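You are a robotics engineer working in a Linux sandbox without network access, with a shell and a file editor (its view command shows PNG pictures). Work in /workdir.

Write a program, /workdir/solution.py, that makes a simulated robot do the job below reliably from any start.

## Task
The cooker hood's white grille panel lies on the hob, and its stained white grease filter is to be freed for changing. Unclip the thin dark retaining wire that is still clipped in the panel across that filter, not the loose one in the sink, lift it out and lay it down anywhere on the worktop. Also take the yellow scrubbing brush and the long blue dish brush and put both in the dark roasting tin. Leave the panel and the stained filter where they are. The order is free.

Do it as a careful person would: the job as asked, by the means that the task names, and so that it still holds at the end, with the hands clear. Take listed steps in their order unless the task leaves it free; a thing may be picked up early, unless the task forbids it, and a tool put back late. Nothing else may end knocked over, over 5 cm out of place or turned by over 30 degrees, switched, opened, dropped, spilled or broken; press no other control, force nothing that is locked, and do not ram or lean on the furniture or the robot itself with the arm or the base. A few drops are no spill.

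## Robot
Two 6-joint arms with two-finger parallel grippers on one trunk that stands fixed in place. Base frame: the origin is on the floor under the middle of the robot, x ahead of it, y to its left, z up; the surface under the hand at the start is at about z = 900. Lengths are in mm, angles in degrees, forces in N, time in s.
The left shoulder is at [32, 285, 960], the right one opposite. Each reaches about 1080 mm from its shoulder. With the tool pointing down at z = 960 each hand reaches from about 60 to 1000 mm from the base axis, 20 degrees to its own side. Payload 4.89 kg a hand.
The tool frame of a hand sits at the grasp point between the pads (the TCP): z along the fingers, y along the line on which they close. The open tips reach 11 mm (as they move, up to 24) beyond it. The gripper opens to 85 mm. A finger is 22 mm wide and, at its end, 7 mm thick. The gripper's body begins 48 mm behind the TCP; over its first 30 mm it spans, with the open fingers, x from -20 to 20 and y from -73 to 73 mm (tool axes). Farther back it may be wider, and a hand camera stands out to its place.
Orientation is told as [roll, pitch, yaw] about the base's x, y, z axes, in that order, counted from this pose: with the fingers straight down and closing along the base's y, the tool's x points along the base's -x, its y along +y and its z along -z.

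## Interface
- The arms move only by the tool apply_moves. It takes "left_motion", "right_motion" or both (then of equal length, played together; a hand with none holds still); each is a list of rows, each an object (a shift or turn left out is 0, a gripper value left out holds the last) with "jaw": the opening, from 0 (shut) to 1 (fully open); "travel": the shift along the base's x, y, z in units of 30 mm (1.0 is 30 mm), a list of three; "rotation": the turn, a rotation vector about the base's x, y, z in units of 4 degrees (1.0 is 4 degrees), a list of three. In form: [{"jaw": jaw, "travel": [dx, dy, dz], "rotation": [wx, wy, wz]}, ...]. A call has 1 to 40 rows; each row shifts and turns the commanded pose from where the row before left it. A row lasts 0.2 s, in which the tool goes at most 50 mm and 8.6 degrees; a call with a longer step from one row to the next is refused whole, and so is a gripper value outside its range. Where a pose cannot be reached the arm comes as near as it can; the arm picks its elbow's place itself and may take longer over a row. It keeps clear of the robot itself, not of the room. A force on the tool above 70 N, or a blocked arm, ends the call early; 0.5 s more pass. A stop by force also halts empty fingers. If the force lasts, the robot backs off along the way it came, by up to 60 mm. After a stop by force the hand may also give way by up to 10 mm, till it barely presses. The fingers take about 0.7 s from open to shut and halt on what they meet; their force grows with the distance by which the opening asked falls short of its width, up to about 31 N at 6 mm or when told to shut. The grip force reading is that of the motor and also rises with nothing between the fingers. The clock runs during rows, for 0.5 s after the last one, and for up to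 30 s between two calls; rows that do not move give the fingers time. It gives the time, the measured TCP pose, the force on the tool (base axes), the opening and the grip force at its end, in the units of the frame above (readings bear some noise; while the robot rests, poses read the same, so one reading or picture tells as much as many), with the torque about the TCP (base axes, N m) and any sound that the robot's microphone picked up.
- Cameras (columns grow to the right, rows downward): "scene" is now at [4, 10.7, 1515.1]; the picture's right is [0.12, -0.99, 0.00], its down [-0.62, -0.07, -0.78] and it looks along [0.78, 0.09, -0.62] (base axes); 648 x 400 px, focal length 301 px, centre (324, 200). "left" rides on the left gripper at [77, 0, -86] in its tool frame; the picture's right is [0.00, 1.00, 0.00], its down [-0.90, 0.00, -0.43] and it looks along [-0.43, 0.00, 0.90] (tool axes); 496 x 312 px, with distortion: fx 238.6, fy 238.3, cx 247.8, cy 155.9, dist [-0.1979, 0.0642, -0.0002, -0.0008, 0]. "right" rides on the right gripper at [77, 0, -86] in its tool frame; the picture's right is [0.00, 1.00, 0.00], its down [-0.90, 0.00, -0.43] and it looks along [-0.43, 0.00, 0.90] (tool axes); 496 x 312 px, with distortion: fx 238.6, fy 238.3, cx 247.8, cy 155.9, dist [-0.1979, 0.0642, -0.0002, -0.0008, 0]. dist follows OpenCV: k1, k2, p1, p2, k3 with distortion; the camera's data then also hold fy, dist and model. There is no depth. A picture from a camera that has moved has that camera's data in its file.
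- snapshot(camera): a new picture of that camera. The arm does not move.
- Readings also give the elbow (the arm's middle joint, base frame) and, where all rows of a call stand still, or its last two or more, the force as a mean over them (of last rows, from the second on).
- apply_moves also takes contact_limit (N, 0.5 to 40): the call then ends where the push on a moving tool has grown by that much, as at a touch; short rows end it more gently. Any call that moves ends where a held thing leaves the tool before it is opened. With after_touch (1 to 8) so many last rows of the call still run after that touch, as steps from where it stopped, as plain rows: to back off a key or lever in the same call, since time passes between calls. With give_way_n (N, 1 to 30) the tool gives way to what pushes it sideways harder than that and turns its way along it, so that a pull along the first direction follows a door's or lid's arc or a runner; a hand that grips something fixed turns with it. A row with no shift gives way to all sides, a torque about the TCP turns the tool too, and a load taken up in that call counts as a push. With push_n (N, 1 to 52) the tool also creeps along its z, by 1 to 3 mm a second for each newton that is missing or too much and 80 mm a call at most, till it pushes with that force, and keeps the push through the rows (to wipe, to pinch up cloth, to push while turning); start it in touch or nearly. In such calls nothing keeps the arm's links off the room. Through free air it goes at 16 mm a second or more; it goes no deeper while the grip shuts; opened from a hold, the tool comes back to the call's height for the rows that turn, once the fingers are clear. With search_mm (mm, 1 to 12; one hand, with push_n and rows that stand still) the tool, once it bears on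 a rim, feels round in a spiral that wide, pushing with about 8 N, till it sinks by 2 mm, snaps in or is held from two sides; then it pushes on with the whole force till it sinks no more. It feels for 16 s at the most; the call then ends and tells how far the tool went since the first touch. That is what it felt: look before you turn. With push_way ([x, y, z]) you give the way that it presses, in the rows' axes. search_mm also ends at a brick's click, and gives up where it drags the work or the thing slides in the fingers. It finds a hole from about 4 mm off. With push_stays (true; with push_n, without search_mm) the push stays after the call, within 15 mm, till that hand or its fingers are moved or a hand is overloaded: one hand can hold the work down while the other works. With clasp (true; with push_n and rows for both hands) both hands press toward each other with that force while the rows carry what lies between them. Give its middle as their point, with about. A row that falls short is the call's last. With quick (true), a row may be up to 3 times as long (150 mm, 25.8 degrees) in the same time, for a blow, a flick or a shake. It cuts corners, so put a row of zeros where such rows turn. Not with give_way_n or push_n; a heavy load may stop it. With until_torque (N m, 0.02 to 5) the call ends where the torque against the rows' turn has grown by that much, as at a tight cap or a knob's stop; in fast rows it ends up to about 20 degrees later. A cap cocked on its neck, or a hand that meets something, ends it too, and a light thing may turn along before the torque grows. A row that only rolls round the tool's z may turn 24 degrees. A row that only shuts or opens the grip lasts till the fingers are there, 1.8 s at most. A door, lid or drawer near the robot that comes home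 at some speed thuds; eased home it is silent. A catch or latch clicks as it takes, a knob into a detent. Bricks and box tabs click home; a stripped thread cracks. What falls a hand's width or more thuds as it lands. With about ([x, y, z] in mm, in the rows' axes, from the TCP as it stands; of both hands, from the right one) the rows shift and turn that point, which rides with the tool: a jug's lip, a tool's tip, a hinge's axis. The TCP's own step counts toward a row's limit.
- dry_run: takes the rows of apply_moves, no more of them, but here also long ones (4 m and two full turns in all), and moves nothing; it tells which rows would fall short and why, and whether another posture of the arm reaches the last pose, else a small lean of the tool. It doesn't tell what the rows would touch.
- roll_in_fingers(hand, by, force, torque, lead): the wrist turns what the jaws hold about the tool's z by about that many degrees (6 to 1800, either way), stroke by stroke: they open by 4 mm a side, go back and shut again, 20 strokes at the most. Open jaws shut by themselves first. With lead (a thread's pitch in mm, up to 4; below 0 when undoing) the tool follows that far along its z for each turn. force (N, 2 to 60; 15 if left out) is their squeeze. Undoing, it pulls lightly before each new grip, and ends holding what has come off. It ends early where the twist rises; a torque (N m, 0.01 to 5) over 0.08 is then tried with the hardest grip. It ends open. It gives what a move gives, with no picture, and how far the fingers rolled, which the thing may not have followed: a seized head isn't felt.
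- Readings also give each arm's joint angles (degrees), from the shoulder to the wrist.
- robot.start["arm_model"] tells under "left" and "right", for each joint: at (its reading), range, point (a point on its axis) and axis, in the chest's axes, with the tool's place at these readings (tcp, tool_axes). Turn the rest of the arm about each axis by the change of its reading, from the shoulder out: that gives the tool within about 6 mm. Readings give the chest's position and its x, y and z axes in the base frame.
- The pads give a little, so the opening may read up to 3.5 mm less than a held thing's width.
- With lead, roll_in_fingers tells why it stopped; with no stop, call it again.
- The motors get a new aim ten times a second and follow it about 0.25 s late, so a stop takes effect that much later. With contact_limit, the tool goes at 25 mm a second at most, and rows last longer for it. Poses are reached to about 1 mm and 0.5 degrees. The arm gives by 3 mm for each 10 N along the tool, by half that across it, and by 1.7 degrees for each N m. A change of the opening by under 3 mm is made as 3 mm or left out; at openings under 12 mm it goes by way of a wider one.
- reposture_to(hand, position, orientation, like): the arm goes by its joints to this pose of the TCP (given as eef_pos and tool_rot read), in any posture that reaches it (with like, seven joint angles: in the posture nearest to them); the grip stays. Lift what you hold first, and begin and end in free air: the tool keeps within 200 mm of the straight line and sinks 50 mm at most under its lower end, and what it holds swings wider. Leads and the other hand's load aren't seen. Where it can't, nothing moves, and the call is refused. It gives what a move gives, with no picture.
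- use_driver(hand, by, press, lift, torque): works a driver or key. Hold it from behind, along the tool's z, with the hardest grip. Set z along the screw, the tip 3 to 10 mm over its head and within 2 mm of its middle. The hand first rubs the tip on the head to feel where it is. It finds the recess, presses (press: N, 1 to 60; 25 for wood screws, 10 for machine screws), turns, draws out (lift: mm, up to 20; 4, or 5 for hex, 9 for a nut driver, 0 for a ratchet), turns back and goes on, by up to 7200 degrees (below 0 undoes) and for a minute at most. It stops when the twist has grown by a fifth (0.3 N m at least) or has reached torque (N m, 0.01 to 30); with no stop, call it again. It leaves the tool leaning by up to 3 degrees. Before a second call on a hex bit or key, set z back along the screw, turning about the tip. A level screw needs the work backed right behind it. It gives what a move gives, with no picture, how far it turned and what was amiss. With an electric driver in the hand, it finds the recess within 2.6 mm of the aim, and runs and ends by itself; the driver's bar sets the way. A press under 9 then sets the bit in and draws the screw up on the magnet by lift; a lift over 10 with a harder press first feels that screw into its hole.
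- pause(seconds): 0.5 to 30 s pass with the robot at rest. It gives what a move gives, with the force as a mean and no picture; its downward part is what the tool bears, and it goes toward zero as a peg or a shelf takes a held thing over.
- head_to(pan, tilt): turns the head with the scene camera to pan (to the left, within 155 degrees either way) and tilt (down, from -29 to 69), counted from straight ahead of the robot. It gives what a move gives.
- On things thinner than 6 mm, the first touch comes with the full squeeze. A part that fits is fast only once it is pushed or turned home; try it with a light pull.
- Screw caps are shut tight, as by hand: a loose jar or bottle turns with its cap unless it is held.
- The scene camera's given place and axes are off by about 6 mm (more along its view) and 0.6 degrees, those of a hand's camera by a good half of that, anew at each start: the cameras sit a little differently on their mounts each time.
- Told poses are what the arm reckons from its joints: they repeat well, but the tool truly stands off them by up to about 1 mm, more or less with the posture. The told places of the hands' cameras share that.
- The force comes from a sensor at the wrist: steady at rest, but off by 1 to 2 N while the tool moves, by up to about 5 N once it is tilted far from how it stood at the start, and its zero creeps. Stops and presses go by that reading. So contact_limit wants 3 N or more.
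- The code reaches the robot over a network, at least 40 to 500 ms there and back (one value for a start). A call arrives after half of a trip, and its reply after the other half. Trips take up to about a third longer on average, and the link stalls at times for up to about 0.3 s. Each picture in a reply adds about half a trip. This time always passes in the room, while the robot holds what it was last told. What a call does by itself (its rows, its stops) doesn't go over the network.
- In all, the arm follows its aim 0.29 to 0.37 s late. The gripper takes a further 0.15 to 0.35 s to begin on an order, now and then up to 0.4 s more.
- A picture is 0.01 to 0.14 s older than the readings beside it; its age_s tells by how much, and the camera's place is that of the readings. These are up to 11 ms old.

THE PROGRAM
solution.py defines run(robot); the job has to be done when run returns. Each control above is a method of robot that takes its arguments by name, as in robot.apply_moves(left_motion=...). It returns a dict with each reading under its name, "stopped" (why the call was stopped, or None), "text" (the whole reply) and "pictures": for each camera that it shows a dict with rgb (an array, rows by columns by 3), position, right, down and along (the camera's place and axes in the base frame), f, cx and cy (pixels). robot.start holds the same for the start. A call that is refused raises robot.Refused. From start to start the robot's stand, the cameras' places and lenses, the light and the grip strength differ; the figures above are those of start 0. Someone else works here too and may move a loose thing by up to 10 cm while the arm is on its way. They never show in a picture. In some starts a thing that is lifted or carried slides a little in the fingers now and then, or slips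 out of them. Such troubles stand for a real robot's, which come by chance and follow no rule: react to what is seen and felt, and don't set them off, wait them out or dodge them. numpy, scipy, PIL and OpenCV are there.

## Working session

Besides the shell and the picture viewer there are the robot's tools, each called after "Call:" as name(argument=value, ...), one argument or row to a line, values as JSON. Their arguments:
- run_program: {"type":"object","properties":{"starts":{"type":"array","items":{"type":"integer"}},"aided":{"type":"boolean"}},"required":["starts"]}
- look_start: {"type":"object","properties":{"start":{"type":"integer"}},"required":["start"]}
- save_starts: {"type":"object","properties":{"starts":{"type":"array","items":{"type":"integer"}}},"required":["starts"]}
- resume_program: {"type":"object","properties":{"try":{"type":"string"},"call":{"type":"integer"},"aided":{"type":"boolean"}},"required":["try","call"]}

Start 0 reads:
time_s: 0.0
left_eef_pos: [529.6, 184.4, 1187.2]
left_tool_rot: [-0.1, -0.1, 0.3]
left_ft_force: [0.0, 0.0, 0.0]
left_moment: [0.0, 0.0, 0.0]
left_opening: 85.2
left_finger_force: 0.1
left_joint angles: [11.8, 2.4, 0.0, 81.2, 83.7, 89.9, 12.1]
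left_elbow: [75.9, 409.8, 1385.0]
right_eef_pos: [398.0, -257.3, 1278.3]
right_tool_rot: [0.0, -0.1, 0.0]
right_ft_force: [0.0, 0.0, 0.0]
right_moment: [0.0, 0.0, 0.0]
right_opening: 85.2
right_finger_force: 0.0
right_joint angles: [4.8, -15.3, 0.0, 82.7, 67.5, 90.0, 4.8]
right_elbow: [-52.1, -422.1, 1369.8]
chest position: [0.1, 0.1, 959.9]
chest axes: [[1.0, -0.0002, 0.0], [0.0002, 1.0, 0.0], [0.0, 0.0, 1.0]]
head pan, tilt: [6.8, 38.4]
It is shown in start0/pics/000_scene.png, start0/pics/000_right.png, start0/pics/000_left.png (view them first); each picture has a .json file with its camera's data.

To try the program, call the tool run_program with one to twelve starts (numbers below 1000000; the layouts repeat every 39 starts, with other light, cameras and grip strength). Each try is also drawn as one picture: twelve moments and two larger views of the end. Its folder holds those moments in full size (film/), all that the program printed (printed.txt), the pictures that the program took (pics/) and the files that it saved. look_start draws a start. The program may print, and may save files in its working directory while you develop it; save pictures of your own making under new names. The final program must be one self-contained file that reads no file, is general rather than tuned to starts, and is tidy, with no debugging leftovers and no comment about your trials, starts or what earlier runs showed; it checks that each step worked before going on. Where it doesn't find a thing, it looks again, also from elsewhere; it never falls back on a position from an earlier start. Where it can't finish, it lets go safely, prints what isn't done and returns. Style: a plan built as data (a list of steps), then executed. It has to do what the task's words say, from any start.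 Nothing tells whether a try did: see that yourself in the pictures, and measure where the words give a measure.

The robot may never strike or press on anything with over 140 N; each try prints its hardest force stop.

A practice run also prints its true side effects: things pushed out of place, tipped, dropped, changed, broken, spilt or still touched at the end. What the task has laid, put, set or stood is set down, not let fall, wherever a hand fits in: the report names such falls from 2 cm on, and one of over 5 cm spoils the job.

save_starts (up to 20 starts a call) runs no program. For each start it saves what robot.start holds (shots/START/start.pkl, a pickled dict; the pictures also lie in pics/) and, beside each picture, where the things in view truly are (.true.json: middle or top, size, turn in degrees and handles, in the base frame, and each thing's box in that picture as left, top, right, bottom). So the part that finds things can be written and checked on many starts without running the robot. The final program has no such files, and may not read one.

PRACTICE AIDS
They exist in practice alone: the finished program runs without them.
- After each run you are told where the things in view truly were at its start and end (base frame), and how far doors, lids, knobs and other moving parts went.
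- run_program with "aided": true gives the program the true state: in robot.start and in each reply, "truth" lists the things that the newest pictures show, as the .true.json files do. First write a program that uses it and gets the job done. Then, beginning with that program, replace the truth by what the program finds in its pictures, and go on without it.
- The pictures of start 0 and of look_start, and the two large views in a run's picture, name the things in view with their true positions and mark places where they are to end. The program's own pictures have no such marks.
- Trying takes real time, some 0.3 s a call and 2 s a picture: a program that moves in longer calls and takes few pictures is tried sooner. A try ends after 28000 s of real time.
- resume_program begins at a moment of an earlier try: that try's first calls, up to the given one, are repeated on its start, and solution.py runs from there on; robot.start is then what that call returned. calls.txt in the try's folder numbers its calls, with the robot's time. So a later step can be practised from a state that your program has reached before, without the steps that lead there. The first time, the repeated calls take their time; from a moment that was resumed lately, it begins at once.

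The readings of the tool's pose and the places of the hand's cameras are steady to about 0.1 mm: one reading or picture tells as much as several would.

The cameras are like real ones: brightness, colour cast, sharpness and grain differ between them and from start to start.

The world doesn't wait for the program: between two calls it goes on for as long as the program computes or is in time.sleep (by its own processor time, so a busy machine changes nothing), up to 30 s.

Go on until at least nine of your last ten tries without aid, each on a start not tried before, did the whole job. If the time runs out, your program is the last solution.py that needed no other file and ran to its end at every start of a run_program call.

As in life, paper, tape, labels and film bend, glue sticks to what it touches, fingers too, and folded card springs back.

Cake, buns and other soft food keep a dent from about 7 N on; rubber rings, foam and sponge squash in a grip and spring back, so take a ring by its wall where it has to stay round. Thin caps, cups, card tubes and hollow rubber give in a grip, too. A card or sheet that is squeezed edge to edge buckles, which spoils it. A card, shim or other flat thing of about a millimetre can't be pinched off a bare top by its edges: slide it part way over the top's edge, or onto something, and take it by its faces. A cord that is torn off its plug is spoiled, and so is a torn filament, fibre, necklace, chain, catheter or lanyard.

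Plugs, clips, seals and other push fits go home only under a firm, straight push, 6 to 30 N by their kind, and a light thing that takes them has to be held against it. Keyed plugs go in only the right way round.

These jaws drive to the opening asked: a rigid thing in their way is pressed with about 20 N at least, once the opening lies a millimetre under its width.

```bash
cd /workdir; ls -laR . | head -50; cat start0/pics/*.json; nproc; free -g; python3 -c "import sys; print(sys.version)"; pip list 2>/dev/null
```

```text
.:
total 16
drwxr-xr-x  4 agent agent 4096 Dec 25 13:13 .
drwxr-xr-x 22 root  root  4096 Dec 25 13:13 ..
drwxr-xr-x  2 agent agent 4096 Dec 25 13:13 pics
drwxr-xr-x  3 agent agent 4096 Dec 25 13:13 start0

./pics:
total 8
drwxr-xr-x 2 agent agent 4096 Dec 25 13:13 .
drwxr-xr-x 4 agent agent 4096 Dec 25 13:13 ..

./start0:
total 12
drwxr-xr-x 3 agent agent 4096 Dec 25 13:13 .
drwxr-xr-x 4 agent agent 4096 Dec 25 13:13 ..
drwxr-xr-x 2 agent agent 4096 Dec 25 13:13 pics

./start0/pics:
total 968
drwxr-xr-x 2 agent agent   4096 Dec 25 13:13 .
drwxr-xr-x 3 agent agent   4096 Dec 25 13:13 ..
-rw-r--r-- 1 agent agent    272 Jan  1  1970 000_left.json
-rw-r--r-- 1 agent agent 249382 Jan  1  1970 000_left.png
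-rw-r--r-- 1 agent agent    270 Jan  1  1970 000_right.json
-rw-r--r-- 1 agent agent 270530 Jan  1  1970 000_right.png
-rw-r--r-- 1 agent agent    192 Jan  1  1970 000_scene.json
-rw-r--r-- 1 agent agent 443698 Jan  1  1970 000_scene.png
{"position": [453.2, 184.3, 1272.9], "right": [-0.006, 1.0, 0.0004], "down": [0.9025, 0.0052, 0.4307], "along": [0.4307, 0.0029, -0.9025], "f": 238.6, "cx": 247.8, "cy": 155.9, "fy": 238.3, "dist": [-0.1979, 0.0642, -0.0002, -0.0008, 0], "model": "radial", "age_s": 0.039}{"position": [320.2, -257.1, 1364.3], "right": [-0.001, 1.0, 0.0024], "down": [0.9029, -0.0002, 0.43], "along": [0.43, 0.0026, -0.9029], "f": 238.6, "cx": 247.8, "cy": 155.9, "fy": 238.3, "dist": [-0.1979, 0.0642, -0.0002, -0.0008, 0], "model": "radial", "age_s": 0.038}{"position": [4.0, 10.7, 1515.1], "right": [0.1176, -0.9931, 0.0], "down": [-0.6163, -0.073, -0.7841], "along": [0.7787, 0.0922, -0.6206], "f": 300.8, "cx": 324.0, "cy": 200.0, "age_s": 0.021}2
               total        used        free      shared  buff/cache   available
Mem:               3           0           3           0           0           3
Swap:              0           0           0
3.13.15 (main, Aug  5 2026, 12:25:43) [GCC 15.3.0]
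```

View /workdir/start0/pics/000_scene.png

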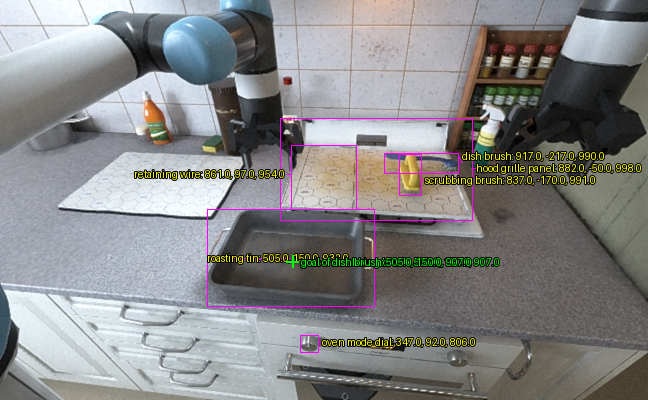

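View /workdir/start0/pics/000_right.png

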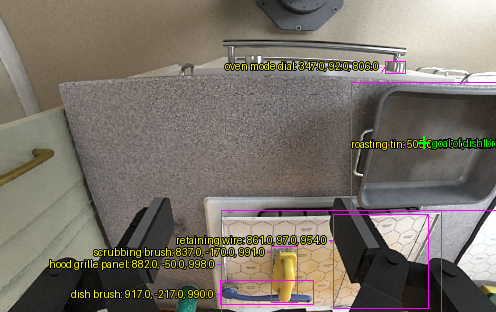

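View /workdir/start0/pics/000_left.png

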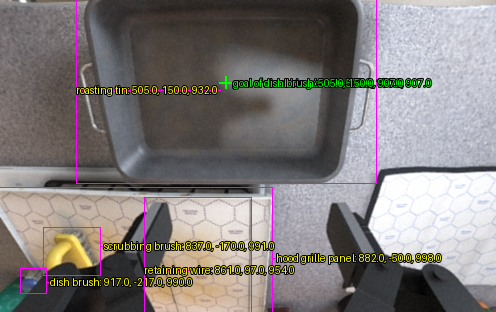

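Call:
save_starts(
  starts=[0,1,2,3,4,5,6,7,8,9,10,11,12,13,14,15,16,17,18,19],
)

```text
shots/0: start.pkl, pics/000_scene.true.json, pics/000_right.true.json, pics/000_left.true.json
shots/1: start.pkl, pics/000_scene.true.json, pics/000_right.true.json, pics/000_left.true.json
shots/2: start.pkl, pics/000_scene.true.json, pics/000_right.true.json, pics/000_left.true.json
shots/3: start.pkl, pics/000_scene.true.json, pics/000_right.true.json, pics/000_left.true.json
shots/4: start.pkl, pics/000_scene.true.json, pics/000_right.true.json, pics/000_left.true.json
shots/5: start.pkl, pics/000_scene.true.json, pics/000_right.true.json, pics/000_left.true.json
shots/6: start.pkl, pics/000_scene.true.json, pics/000_right.true.json, pics/000_left.true.json
shots/7: start.pkl, pics/000_scene.true.json, pics/000_right.true.json, pics/000_left.true.json
shots/8: start.pkl, pics/000_scene.true.json, pics/000_right.true.json, pics/000_left.true.json
shots/9: start.pkl, pics/000_scene.true.json, pics/000_right.true.json, pics/000_left.true.json
shots/10: start.pkl, pics/000_scene.true.json, pics/000_right.true.json, pics/000_left.true.json
shots/11: start.pkl, pics/000_scene.true.json, pics/000_right.true.json, pics/000_left.true.json
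shots/12: start.pkl, pics/000_scene.true.json, pics/000_right.true.json, pics/000_left.true.json
shots/13: start.pkl, pics/000_scene.true.json, pics/000_right.true.json, pics/000_left.true.json
shots/14: start.pkl, pics/000_scene.true.json, pics/000_right.true.json, pics/000_left.true.json
shots/15: start.pkl, pics/000_scene.true.json, pics/000_right.true.json, pics/000_left.true.json
shots/16: start.pkl, pics/000_scene.true.json, pics/000_right.true.json, pics/000_left.true.json
shots/17: start.pkl, pics/000_scene.true.json, pics/000_right.true.json, pics/000_left.true.json
shots/18: start.pkl, pics/000_scene.true.json, pics/000_right.true.json, pics/000_left.true.json
shots/19: start.pkl, pics/000_scene.true.json, pics/000_right.true.json, pics/000_left.true.json
```

Call:
look_start(
  start=1,
)

```text
time_s: 0.0
left_eef_pos: [363.9, 134.9, 1260.5]
left_tool_rot: [0.0, 0.0, 0.0]
left_ft_force: [0.0, 0.0, 0.0]
left_moment: [0.0, 0.0, 0.0]
left_opening: 85.0
left_finger_force: 0.0
left_joint angles: [24.4, -10.5, 0.0, 81.9, 71.5, 90.0, 24.4]
left_elbow: [-13.0, 446.0, 1377.8]
right_eef_pos: [505.4, -241.9, 1207.4]
right_tool_rot: [0.0, 0.0, 0.0]
right_ft_force: [0.0, 0.0, 0.0]
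right_moment: [0.0, 0.0, 0.0]
right_opening: 85.0
right_finger_force: 0.1
right_joint angles: [5.6, -3.5, 0.0, 83.9, 80.4, 90.0, 5.6]
right_elbow: [32.9, -416.0, 1383.9]
chest position: [-0.0, -0.1, 959.9]
chest axes: [[1.0, -0.0002, 0.0], [0.0002, 1.0, 0.0], [0.0, 0.0, 1.0]]
head pan, tilt: [4.0, 47.8]
pictures: runs/002_start1/pics/000_scene.png, runs/002_start1/pics/000_right.png, runs/002_start1/pics/000_left.png
```

```bash
cd /workdir; ls -R shots/0; cat shots/0/pics/*.true.json; python3 -c "
import pickle
d=pickle.load(open('shots/0/start.pkl','rb'))
for k,v in d.items():
    if k=='pictures':
        for c,p in v.items(): print(c,{a:(b if a!='rgb' else b.shape) for a,b in p.items()})
    else: print(k,v)
"; python3 -c "import cv2,scipy,numpy,PIL; print(cv2.__version__,scipy.__version__,numpy.__version__,PIL.__version__)"; python3 -c "import matplotlib"; python3 -c "import torch"; python3 -c "import sklearn"; which gcc g++
```

```text
shots/0:
pics
start.pkl

shots/0/pics:
000_left.json
000_left.png
000_left.true.json
000_right.json
000_right.png
000_right.true.json
000_scene.json
000_scene.png
000_scene.true.json
{"time_s": 0.0, "things": [{"name": "hood grille panel", "centre": [882.0, -50.0, 998.0], "size": [545.0, 424.0, 106.0], "yaw": -90.0, "tilt": 0, "foot_top_z": [945.0, 1051.0], "handles": [[1083.0, -50.0, 1022.0]], "box": [-12, 187, 272, 324]}, {"name": "scrubbing brush", "centre": [837.0, -170.0, 991.0], "size": [163.0, 63.0, 84.0], "yaw": 0.0, "tilt": 0, "foot_top_z": [949.0, 1033.0], "handles": [[827.0, -171.0, 1024.0]], "box": [43, 227, 100, 275]}, {"name": "roasting tin", "centre": [505.0, 150.0, 932.0], "size": [400.0, 270.0, 65.0], "yaw": -90.0, "tilt": 0, "foot_top_z": [900.0, 965.0], "handles": [[505.0, 347.0, 962.0], [505.0, -47.0, 962.0]], "box":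 [76, -6, 376, 183]}, {"name": "dish brush", "centre": [917.0, -217.0, 990.0], "size": [250.0, 50.0, 39.0], "yaw": -92.0, "tilt": 10, "foot_top_z": [948.0, 1032.0], "handles": [[918.0, -152.0, 995.0]], "box": [20, 268, 46, 293]}, {"name": "oven mode dial", "centre": [347.0, 92.0, 806.0], "handles": [[344.0, 92.0, 806.0]], "moves": "turns", "axis": [1.0, 0.0, 0.0], "pivot": [358.0, 92.0, 806.0], "now": 0.0, "shut_open": [0.0, 270.0]}, {"name": "retaining wire", "centre": [861.0, 97.0, 954.0], "size": [182.0, 378.0, 8.0], "yaw": -90.0, "tilt": 0, "foot_top_z": [950.0, 958.0], "box": [144, 197, 251, 320]}]}{"time_s": 0.0, "things": [{"name": "hood grille panel", "centre": [882.0, -50.0, 998.0], "size": [545.0, 424.0, 106.0], "yaw": -90.0, "tilt": 0, "foot_top_z": [945.0, 1051.0], "handles": [[1083.0, -50.0, 1022.0]], "box": [221, 210, 441, 324]}, {"name": "scrubbing brush", "centre": [837.0, -170.0, 991.0], "size": [163.0, 63.0, 84.0], "yaw": 0.0, "tilt": 0, "foot_top_z": [949.0, 1033.0], "handles": [[827.0, -171.0, 1024.0]], "box": [271, 246, 297, 302]}, {"name": "roasting tin", "centre": [505.0, 150.0, 932.0], "size": [400.0, 270.0, 65.0], "yaw": -90.0, "tilt": 0, "foot_top_z": [900.0, 965.0], "handles": [[505.0, 347.0, 962.0], [505.0, -47.0, 962.0]], "box": [351, 82, 499, 210]}, {"name": "dish brush", "centre": [917.0, -217.0, 990.0], "size": [250.0, 50.0, 39.0], "yaw": -92.0, "tilt": 10, "foot_top_z": [948.0, 1032.0], "handles": [[918.0, -152.0, 995.0]], "box": [220, 280, 313, 304]}, {"name": "oven mode dial", "centre": [347.0, 92.0, 806.0], "handles": [[344.0, 92.0, 806.0]], "moves": "turns", "axis": [1.0, 0.0, 0.0], "pivot": [358.0, 92.0, 806.0], "now": 0.0, "shut_open": [0.0, 270.0], "box": [385, 61, 405, 73]}, {"name": "retaining wire", "centre": [861.0, 97.0, 954.0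], "size": [182.0, 378.0, 8.0], "yaw": -90.0, "tilt": 0, "foot_top_z": [950.0, 958.0], "box": [333, 214, 428, 308]}]}{"time_s": 0.0, "things": [{"name": "hood grille panel", "centre": [882.0, -50.0, 998.0], "size": [545.0, 424.0, 106.0], "yaw": -90.0, "tilt": 0, "foot_top_z": [945.0, 1051.0], "handles": [[1083.0, -50.0, 1022.0]], "box": [280, 118, 472, 220]}, {"name": "scrubbing brush", "centre": [837.0, -170.0, 991.0], "size": [163.0, 63.0, 84.0], "yaw": 0.0, "tilt": 0, "foot_top_z": [949.0, 1033.0], "handles": [[827.0, -171.0, 1024.0]], "box": [399, 154, 421, 195]}, {"name": "roasting tin", "centre": [505.0, 150.0, 932.0], "size": [400.0, 270.0, 65.0], "yaw": -90.0, "tilt": 0, "foot_top_z": [900.0, 965.0], "handles": [[505.0, 347.0, 962.0], [505.0, -47.0, 962.0]], "box": [207, 209, 374, 306]}, {"name": "dish brush", "centre": [917.0, -217.0, 990.0], "size": [250.0, 50.0, 39.0], "yaw": -92.0, "tilt": 10, "foot_top_z": [948.0, 1032.0], "handles": [[918.0, -152.0, 995.0]], "box": [384, 153, 458, 173]}, {"name": "oven mode dial", "centre": [347.0, 92.0, 806.0], "handles": [[344.0, 92.0, 806.0]], "moves": "turns", "axis": [1.0, 0.0, 0.0], "pivot": [358.0, 92.0, 806.0], "now": 0.0, "shut_open": [0.0, 270.0], "box": [300, 335, 318, 352]}, {"name": "retaining wire", "centre": [861.0, 97.0, 954.0], "size": [182.0, 378.0, 8.0], "yaw": -90.0, "tilt": 0, "foot_top_z": [950.0, 958.0], "box": [291, 145, 356, 209]}]}stopped None
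text time_s: 0.0
left_eef_pos: [529.6, 184.4, 1187.2]
left_tool_rot: [-0.1, -0.1, 0.3]
left_ft_force: [0.0, 0.0, 0.0]
left_moment: [0.0, 0.0, 0.0]
left_opening: 85.2
left_finger_force: 0.1
left_joint angles: [11.8, 2.4, 0.0, 81.2, 83.7, 89.9, 12.1]
left_elbow: [75.9, 409.8, 1385.0]
right_eef_pos: [398.0, -257.3, 1278.3]
right_tool_rot: [0.0, -0.1, 0.0]
right_ft_force: [0.0, 0.0, 0.0]
right_moment: [0.0, 0.0, 0.0]
right_opening: 85.2
right_finger_force: 0.0
right_joint angles: [4.8, -15.3, 0.0, 82.7, 67.5, 90.0, 4.8]
right_elbow: [-52.1, -422.1, 1369.8]
chest position: [0.1, 0.1, 959.9]
chest axes: [[1.0, -0.0002, 0.0], [0.0002, 1.0, 0.0], [0.0, 0.0, 1.0]]
head pan, tilt: [6.8, 38.4]
time_s 0.0
left_eef_pos [529.6, 184.4, 1187.2]
left_tool_rot [-0.1, -0.1, 0.3]
left_ft_force [0.0, 0.0, 0.0]
left_moment [0.0, 0.0, 0.0]
left_opening 85.2
left_finger_force 0.1
left_joint angles [11.8, 2.4, 0.0, 81.2, 83.7, 89.9, 12.1]
left_elbow [75.9, 409.8, 1385.0]
right_eef_pos [398.0, -257.3, 1278.3]
right_tool_rot [0.0, -0.1, 0.0]
right_ft_force [0.0, 0.0, 0.0]
right_moment [0.0, 0.0, 0.0]
right_opening 85.2
right_finger_force 0.0
right_joint angles [4.8, -15.3, 0.0, 82.7, 67.5, 90.0, 4.8]
right_elbow [-52.1, -422.1, 1369.8]
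chest position [0.1, 0.1, 959.9]
chest axes [[1.0, -0.0002, 0.0], [0.0002, 1.0, 0.0], [0.0, 0.0, 1.0]]
head pan, tilt [6.8, 38.4]
scene {'position': array([   4. ,   10.7, 1515.1]), 'right': array([ 0.1176, -0.9931,  0.    ]), 'down': array([-0.6163, -0.073 , -0.7841]), 'along': array([ 0.7787,  0.0922, -0.6206]), 'f': 300.8, 'cx': 324.0, 'cy': 200.0, 'age_s': 0.021, 'rgb': (400, 648, 3)}
right {'position': array([ 320.2, -257.1, 1364.3]), 'right': array([-0.001 ,  1.    ,  0.0024]), 'down': array([ 9.029e-01, -2.000e-04,  4.300e-01]), 'along': array([ 0.43  ,  0.0026, -0.9029]), 'f': 238.6, 'cx': 247.8, 'cy': 155.9, 'fy': 238.3, 'dist': array([-0.1979,  0.0642, -0.0002, -0.0008,  0.    ]), 'model': 'radial', 'age_s': 0.038, 'rgb': (312, 496, 3)}
left {'position': array([ 453.2,  184.3, 1272.9]), 'right': array([-6.e-03,  1.e+00,  4.e-04]), 'down': array([0.9025, 0.0052, 0.4307]), 'along': array([ 0.4307,  0.0029, -0.9025]), 'f': 238.6, 'cx': 247.8, 'cy': 155.9, 'fy': 238.3, 'dist': array([-0.1979,  0.0642, -0.0002, -0.0008,  0.    ]), 'model': 'radial', 'age_s': 0.039, 'rgb': (312, 496, 3)}
arm_model {'left': {'at': [11.82, 2.39, 0.0, 81.16, 83.68, 89.93, 12.13], 'range': [[-170.0, 170.0], [-95.0, 112.0], [0.0, 0.0], [2.0, 164.0], [-66.0, 273.0], [-170.0, 170.0], [-175.0, 175.0]], 'point': [[60.0, 420.0, 0.0], [31.7, 284.9, 0.0], [31.7, 284.9, 0.0], [75.9, 409.5, 424.6], [457.2, 329.8, 468.7], [431.1, 205.4, 468.7], [529.2, 184.8, 369.0]], 'axis': [[0.0, 0.0, -1.0], [0.2048, 0.9788, 0.0], [0.0, 0.0, 0.0], [0.2048, 0.9788, 0.0], [-0.2048, -0.9788, 0.0], [0.9788, -0.2048, 0.0024], [-0.0021, 0.0017, 1.0]], 'slides': [False, False, False, False, False, False, False], 'tcp': [529.5, 184.6, 226.9], 'tool_axes': [[-1.0, -0.0054, -0.0021], [-0.0054, 1.0, -0.0017], [0.0021, -0.0017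, -1.0]]}, 'right': {'at': [4.77, -15.27, 0.0, 82.74, 67.54, 89.98, 4.75], 'range': [[-170.0, 170.0], [-95.0, 112.0], [0.0, 0.0], [2.0, 164.0], [-66.0, 273.0], [-170.0, 170.0], [-175.0, 175.0]], 'point': [[60.0, -420.0, 0.0], [48.5, -282.5, 0.0], [48.5, -282.5, 0.0], [-52.1, -422.3, 410.0], [308.7, -392.2, 560.2], [298.1, -265.7, 560.2], [397.9, -257.3, 460.3]], 'axis': [[0.0, 0.0, 1.0], [-0.0832, 0.9965, 0.0], [0.0, 0.0, 0.0], [-0.0832, 0.9965, 0.0], [0.0832, -0.9965, 0.0], [-0.9965, -0.0832, -0.0013], [0.0012, 0.0004, -1.0]], 'slides': [False, False, False, False, False, False, False], 'tcp': [398.1, -257.2, 318.3], 'tool_axes': [[-1.0, -0.0003, -0.0012], [-0.0003, 1.0, 0.0004], [0.0012, 0.0004, -1.0]]}}
4.12.0 1.16.1 2.3.5 12.3.0Traceback (most recent call last):
  File "<string>", line 1, in <module>
    import matplotlib
ModuleNotFoundError: No module named 'matplotlib'
Traceback (most recent call last):
  File "<string>", line 1, in <module>
    import torch
ModuleNotFoundError: No module named 'torch'
Traceback (most recent call last):
  File "<string>", line 1, in <module>
    import sklearn
ModuleNotFoundError: No module named 'sklearn'
which: no gcc in (/usr/local/sbin:/usr/local/bin:/usr/sbin:/usr/bin:/sbin:/bin)
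which: no g++ in (/usr/local/sbin:/usr/local/bin:/usr/sbin:/usr/bin:/sbin:/bin)
```

Call:
save_starts(
  starts=[20,21,22,23,24,25,26,27,28,29,30,31,32,33,34,35,36,37,38],
)

```text
shots/20: start.pkl, pics/000_scene.true.json, pics/000_right.true.json, pics/000_left.true.json
shots/21: start.pkl, pics/000_scene.true.json, pics/000_right.true.json, pics/000_left.true.json
shots/22: start.pkl, pics/000_scene.true.json, pics/000_right.true.json, pics/000_left.true.json
shots/23: start.pkl, pics/000_scene.true.json, pics/000_right.true.json, pics/000_left.true.json
shots/24: start.pkl, pics/000_scene.true.json, pics/000_right.true.json, pics/000_left.true.json
shots/25: start.pkl, pics/000_scene.true.json, pics/000_right.true.json, pics/000_left.true.json
shots/26: start.pkl, pics/000_scene.true.json, pics/000_right.true.json, pics/000_left.true.json
shots/27: start.pkl, pics/000_scene.true.json, pics/000_right.true.json, pics/000_left.true.json
shots/28: start.pkl, pics/000_scene.true.json, pics/000_right.true.json, pics/000_left.true.json
shots/29: start.pkl, pics/000_scene.true.json, pics/000_right.true.json, pics/000_left.true.json
shots/30: start.pkl, pics/000_scene.true.json, pics/000_right.true.json, pics/000_left.true.json
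shots/31: start.pkl, pics/000_scene.true.json, pics/000_right.true.json, pics/000_left.true.json
shots/32: start.pkl, pics/000_scene.true.json, pics/000_right.true.json, pics/000_left.true.json
shots/33: start.pkl, pics/000_scene.true.json, pics/000_right.true.json, pics/000_left.true.json
shots/34: start.pkl, pics/000_scene.true.json, pics/000_right.true.json, pics/000_left.true.json
shots/35: start.pkl, pics/000_scene.true.json, pics/000_right.true.json, pics/000_left.true.json
shots/36: start.pkl, pics/000_scene.true.json, pics/000_right.true.json, pics/000_left.true.json
shots/37: start.pkl, pics/000_scene.true.json, pics/000_right.true.json, pics/000_left.true.json
shots/38: start.pkl, pics/000_scene.true.json, pics/000_right.true.json, pics/000_left.true.json
```

```bash
cd /workdir; cat > tab.py <<'E'
import json,glob,pickle
for s in range(39):
    T={}
    for c in ['scene','left','right']:
        for t in json.load(open(f'shots/{s}/pics/000_{c}.true.json'))['things']:
            T[t['name']]=t
    d=pickle.load(open(f'shots/{s}/start.pkl','rb'))
    print(s,'L',d['left_eef_pos'],'R',d['right_eef_pos'],d['head pan, tilt'], d['chest position'])
    for n in sorted(T):
        t=T[n]
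        print('    ',n,t['centre'],t.get('size'),t.get('yaw'),t.get('tilt'),t.get('foot_top_z'),t.get('handles'))
E
python3 tab.py > tab.txt; head -90 tab.txt; for n in 'hood grille' 'dish brush' 'scrubbing' 'roasting' 'retaining'; do grep "$n" tab.txt | cut -c1-130| cat -n; done | head -0; awk '{print $1,$2}' tab.txt | grep -v ' L$' | sort | uniq -c
```

```text
0 L [529.6, 184.4, 1187.2] R [398.0, -257.3, 1278.3] [6.8, 38.4] [0.1, 0.1, 959.9]
     dish brush [917.0, -217.0, 990.0] [250.0, 50.0, 39.0] -92.0 10 [948.0, 1032.0] [[918.0, -152.0, 995.0]]
     hood grille panel [882.0, -50.0, 998.0] [545.0, 424.0, 106.0] -90.0 0 [945.0, 1051.0] [[1083.0, -50.0, 1022.0]]
     oven mode dial [347.0, 92.0, 806.0] None None None None [[344.0, 92.0, 806.0]]
     retaining wire [861.0, 97.0, 954.0] [182.0, 378.0, 8.0] -90.0 0 [950.0, 958.0] None
     roasting tin [505.0, 150.0, 932.0] [400.0, 270.0, 65.0] -90.0 0 [900.0, 965.0] [[505.0, 347.0, 962.0], [505.0, -47.0, 962.0]]
     scrubbing brush [837.0, -170.0, 991.0] [163.0, 63.0, 84.0] 0.0 0 [949.0, 1033.0] [[827.0, -171.0, 1024.0]]
1 L [363.9, 134.9, 1260.5] R [505.4, -241.9, 1207.4] [4.0, 47.8] [-0.0, -0.1, 959.9]
     dish brush [967.0, -167.0, 990.0] [250.0, 50.0, 39.0] -92.0 10 [948.0, 1032.0] [[968.0, -102.0, 995.0]]
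     front left knob [765.0, -262.0, 920.0] None None None None [[765.0, -262.0, 928.0]]
     hood grille panel [932.0, 0.0, 998.0] [545.0, 424.0, 106.0] -90.0 0 [945.0, 1051.0] [[1133.0, 0.0, 1022.0]]
     oven temperature dial [397.0, -198.0, 806.0] None None None None [[394.0, -198.0, 806.0]]
     roasting tin [555.0, 200.0, 932.0] [400.0, 270.0, 65.0] -90.0 0 [900.0, 965.0] [[555.0, 397.0, 962.0], [555.0, 3.0, 962.0]]
     scrubbing brush [887.0, -120.0, 991.0] [163.0, 63.0, 84.0] 0.0 0 [949.0, 1033.0] [[877.0, -121.0, 1024.0]]
2 L [519.0, 212.4, 1186.0] R [489.5, -272.7, 1253.7] [12.6, 37.7] [0.0, 0.1, 959.9]
     dish brush [917.0, -167.0, 990.0] [250.0, 50.0, 39.0] -92.0 10 [948.0, 1032.0] [[918.0, -102.0, 995.0]]
     front left knob [715.0, -262.0, 920.0] None None None None [[715.0, -262.0, 928.0]]
     hood grille panel [882.0, 0.0, 998.0] [545.0, 424.0, 106.0] -90.0 0 [945.0, 1051.0] [[1083.0, 0.0, 1022.0]]
     oven mode dial [347.0, 142.0, 806.0] None None None None [[344.0, 142.0, 806.0]]
     retaining wire [861.0, 147.0, 954.0] [182.0, 378.0, 8.0] -90.0 0 [950.0, 958.0] None
     roasting tin [505.0, 200.0, 932.0] [400.0, 270.0, 65.0] -90.0 0 [900.0, 965.0] [[505.0, 397.0, 962.0], [505.0, 3.0, 962.0]]
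     scrubbing brush [837.0, -120.0, 991.0] [163.0, 63.0, 84.0] 0.0 0 [949.0, 1033.0] [[827.0, -121.0, 1024.0]]
3 L [462.2, 107.0, 1205.1] R [429.7, -199.9, 1264.5] [12.9, 48.6] [0.1, -0.0, 960.1]
     dish brush [917.0, -217.0, 990.0] [250.0, 50.0, 39.0] -92.0 10 [948.0, 1032.0] [[918.0, -152.0, 995.0]]
     hood grille panel [882.0, -50.0, 998.0] [545.0, 424.0, 106.0] -90.0 0 [945.0, 1051.0] [[1083.0, -50.0, 1022.0]]
     oven mode dial [347.0, 92.0, 806.0] None None None None [[344.0, 92.0, 806.0]]
     roasting tin [505.0, 150.0, 932.0] [400.0, 270.0, 65.0] -90.0 0 [900.0, 965.0] [[505.0, 347.0, 962.0], [505.0, -47.0, 962.0]]
     scrubbing brush [837.0, -170.0, 991.0] [163.0, 63.0, 84.0] 0.0 0 [949.0, 1033.0] [[827.0, -171.0, 1024.0]]
4 L [531.3, 178.3, 1193.2] R [340.0, -185.8, 1291.0] [4.6, 45.5] [-0.1, -0.1, 960.0]
     dish brush [967.0, -167.0, 990.0] [250.0, 50.0, 39.0] -92.0 10 [948.0, 1032.0] [[968.0, -102.0, 995.0]]
     hood grille panel [932.0, 0.0, 998.0] [545.0, 424.0, 106.0] -90.0 0 [945.0, 1051.0] [[1133.0, 0.0, 1022.0]]
     oven mode dial [397.0, 142.0, 806.0] None None None None [[394.0, 142.0, 806.0]]
     roasting tin [555.0, 200.0, 932.0] [400.0, 270.0, 65.0] -90.0 0 [900.0, 965.0] [[555.0, 397.0, 962.0], [555.0, 3.0, 962.0]]
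     scrubbing brush [887.0, -120.0, 991.0] [163.0, 63.0, 84.0] 0.0 0 [949.0, 1033.0] [[877.0, -121.0, 1024.0]]
5 L [523.5, 201.8, 1187.8] R [348.0, -171.8, 1284.5] [2.4, 45.9] [0.0, -0.1, 960.1]
     dish brush [917.0, -167.0, 990.0] [250.0, 50.0, 39.0] -92.0 10 [948.0, 1032.0] [[918.0, -102.0, 995.0]]
     hood grille panel [882.0, 0.0, 998.0] [545.0, 424.0, 106.0] -90.0 0 [945.0, 1051.0] [[1083.0, 0.0, 1022.0]]
     oven mode dial [347.0, 142.0, 806.0] None None None None [[344.0, 142.0, 806.0]]
     retaining wire [861.0, 147.0, 954.0] [182.0, 378.0, 8.0] -90.0 0 [950.0, 958.0] None
     roasting tin [505.0, 200.0, 932.0] [400.0, 270.0, 65.0] -90.0 0 [900.0, 965.0] [[505.0, 397.0, 962.0], [505.0, 3.0, 962.0]]
     scrubbing brush [837.0, -120.0, 991.0] [163.0, 63.0, 84.0] 0.0 0 [949.0, 1033.0] [[827.0, -121.0, 1024.0]]
6 L [379.1, 82.0, 1221.3] R [507.9, -237.8, 1204.5] [-1.9, 36.3] [-0.1, 0.1, 959.8]
     dish brush [917.0, -217.0, 990.0] [250.0, 50.0, 39.0] -92.0 10 [948.0, 1032.0] [[918.0, -152.0, 995.0]]
     front left knob [715.0, -312.0, 920.0] None None None None [[715.0, -312.0, 928.0]]
     hood grille panel [882.0, -50.0, 998.0] [545.0, 424.0, 106.0] -90.0 0 [945.0, 1051.0] [[1083.0, -50.0, 1022.0]]
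     oven mode dial [347.0, 92.0, 806.0] None None None None [[344.0, 92.0, 806.0]]
     oven temperature dial [347.0, -248.0, 806.0] None None None None [[344.0, -248.0, 806.0]]
     roasting tin [505.0, 150.0, 932.0] [400.0, 270.0, 65.0] -90.0 0 [900.0, 965.0] [[505.0, 347.0, 962.0], [505.0, -47.0, 962.0]]
     scrubbing brush [837.0, -170.0, 991.0] [163.0, 63.0, 84.0] 0.0 0 [949.0, 1033.0] [[827.0, -171.0, 1024.0]]
7 L [507.8, 237.0, 1217.2] R [508.4, -235.7, 1220.3] [1.2, 43.8] [0.1, 0.1, 959.9]
     dish brush [967.0, -167.0, 990.0] [250.0, 50.0, 39.0] -92.0 10 [948.0, 1032.0] [[968.0, -102.0, 995.0]]
     hood grille panel [932.0, 0.0, 998.0] [545.0, 424.0, 106.0] -90.0 0 [945.0, 1051.0] [[1133.0, 0.0, 1022.0]]
     oven mode dial [397.0, 142.0, 806.0] None None None None [[394.0, 142.0, 806.0]]
     oven temperature dial [397.0, -198.0, 806.0] None None None None [[394.0, -198.0, 806.0]]
     roasting tin [555.0, 200.0, 932.0] [400.0, 270.0, 65.0] -90.0 0 [900.0, 965.0] [[555.0, 397.0, 962.0], [555.0, 3.0, 962.0]]
     scrubbing brush [887.0, -120.0, 991.0] [163.0, 63.0, 84.0] 0.0 0 [949.0, 1033.0] [[877.0, -121.0, 1024.0]]
8 L [427.6, 205.4, 1241.9] R [498.2, -256.4, 1244.7] [7.3, 50.1] [-0.1, 0.0, 960.0]
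     dish brush [917.0, -167.0, 990.0] [250.0, 50.0, 39.0] -92.0 10 [948.0, 1032.0] [[918.0, -102.0, 995.0]]
     hood grille panel [882.0, 0.0, 998.0] [545.0, 424.0, 106.0] -90.0 0 [945.0, 1051.0] [[1083.0, 0.0, 1022.0]]
     oven mode dial [347.0, 142.0, 806.0] None None None None [[344.0, 142.0, 806.0]]
     roasting tin [505.0, 200.0, 932.0] [400.0, 270.0, 65.0] -90.0 0 [900.0, 965.0] [[505.0, 397.0, 962.0], [505.0, 3.0, 962.0]]
     scrubbing brush [837.0, -120.0, 991.0] [163.0, 63.0, 84.0] 0.0 0 [949.0, 1033.0] [[827.0, -121.0, 1024.0]]
9 L [375.8, 97.0, 1260.5] R [484.6, -280.2, 1196.9] [12.6, 37.1] [0.0, -0.1, 960.1]
     dish brush [917.0, -217.0, 990.0] [250.0, 50.0, 39.0] -92.0 10 [948.0, 1032.0] [[919.0, -152.0, 995.0]]
     hood grille panel [882.0, -50.0, 998.0] [545.0, 424.0, 106.0] -90.0 0 [945.0, 1051.0] [[1083.0, -50.0, 1022.0]]
     oven temperature dial [347.0, -248.0, 806.0] None None None None [[344.0, -248.0, 806.0]]
     roasting tin [505.0, 150.0, 932.0] [400.0, 270.0, 65.0] -90.0 0 [900.0, 965.0] [[505.0, 347.0, 962.0], [505.0, -47.0, 962.0]]
     scrubbing brush [837.0, -170.0, 991.0] [163.0, 63.0, 84.0] 0.0 0 [949.0, 1033.0] [[827.0, -170.0, 1024.0]]
10 L [428.8, 202.8, 1252.5] R [444.1, -166.3, 1256.9] [7.9, 38.8] [0.0, 0.1, 960.0]
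     dish brush [967.0, -167.0, 990.0] [250.0, 50.0, 39.0] -92.0 10 [948.0, 1032.0] [[968.0, -102.0, 995.0]]
     hood grille panel [932.0, 0.0, 998.0] [545.0, 424.0, 106.0] -90.0 0 [945.0, 1051.0] [[1133.0, 0.0, 1022.0]]
     roasting tin [555.0, 200.0, 932.0] [400.0, 270.0, 65.0] -90.0 0 [900.0, 965.0] [[555.0, 397.0, 962.0], [555.0, 3.0, 962.0]]
     scrubbing brush [887.0, -120.0, 991.0] [163.0, 63.0, 84.0] 0.0 0 [949.0, 1033.0] [[877.0, -121.0, 1024.0]]
11 L [512.6, 226.8, 1217.2] R [365.0, -131.8, 1272.9] [20.2, 49.5] [-0.1, 0.0, 960.0]
     dish brush [917.0, -167.0, 990.0] [250.0, 50.0, 39.0] -92.0 10 [948.0, 1032.0] [[918.0, -102.0, 995.0]]
     hood grille panel [882.0, 0.0, 998.0] [545.0, 424.0, 106.0] -90.0 0 [945.0, 1051.0] [[1083.0, 0.0, 1022.0]]
     roasting tin [505.0, 200.0, 932.0] [400.0, 270.0, 65.0] -90.0 0 [900.0, 965.0] [[505.0, 397.0, 962.0], [505.0, 3.0, 962.0]]
     scrubbing brush [837.0, -120.0, 991.0] [163.0, 63.0, 84.0] 0.0 0 [949.0, 1033.0] [[827.0, -121.0, 1024.0]]
12 L [370.7, 115.9, 1251.1] R [480.8, -288.5, 1215.3] [-8.6, 46.4] [-0.1, -0.0, 959.9]
     dish brush [917.0, -217.0, 990.0] [250.0, 50.0, 39.0] -92.0 10 [948.0, 1032.0] [[919.0, -152.0, 995.0]]
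     hood grille panel [882.0, -50.0, 998.0] [545.0, 424.0, 106.0] -90.0 0 [945.0, 1051.0] [[1083.0, -50.0, 1022.0]]
     oven mode dial [347.0, 92.0, 806.0] None None None None [[344.0, 92.0, 806.0]]
     oven temperature dial [347.0, -248.0, 806.0] None None None None [[344.0, -248.0, 806.0]]
     roasting tin [505.0, 150.0, 932.0] [400.0, 270.0, 65.0] -90.0 0 [900.0, 965.0] [[505.0, 347.0, 962.0], [505.0, -47.0, 962.0]]
     scrubbing brush [837.0, -170.0, 991.0] [163.0, 63.0, 84.0] 0.0 0 [949.0, 1033.0] [[827.0, -170.0, 1024.0]]
13 L [504.2, 244.9, 1211.4] R [421.5, -217.3, 1275.3] [7.1, 46.9] [-0.0, -0.0, 960.1]
     dish brush [967.0, -167.0, 990.0] [250.0, 50.0, 39.0] -92.0 10 [948.0, 1032.0] [[968.0, -102.0, 995.0]]
     hood grille panel [932.0, 0.0, 998.0] [545.0, 424.0, 106.0] -90.0 0 [945.0, 1051.0] [[1133.0, 0.0, 1022.0]]
     oven mode dial [397.0, 142.0, 806.0] None None None None [[394.0, 142.0, 806.0]]
     roasting tin [555.0, 200.0, 932.0] [400.0, 270.0, 65.0] -90.0 0 [900.0, 965.0] [[555.0, 397.0, 962.0], [555.0, 3.0, 962.0]]
      1 back left
     39 dish brush
     15 front left
      5 front right
     39 hood grille
     26 oven mode
     18 oven temperature
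      5 retaining wire
     39 roasting tin
     39 scrubbing brush
```

```bash
cd /workdir; mkdir -p v; cat > mont.py <<'E'
import pickle,cv2,numpy as np
def ld(s): return pickle.load(open(f'shots/{s}/start.pkl','rb'))
for k in range(0,39,9):
    ims=[]
    for s in range(k,k+9):
        if s<39:
            im=ld(s)['pictures']['scene']['rgb'][:,:,::-1].copy()
            cv2.putText(im,str(s),(5,25),0,0.8,(0,0,255),2)
        else: im=np.zeros((400,648,3),np.uint8)
        ims.append(im)
    cv2.imwrite(f'v/m{k}.png',np.vstack([np.hstack(ims[i:i+3]) for i in (0,3,6)]))
E
python3 mont.py
```

```text
(no output)
```

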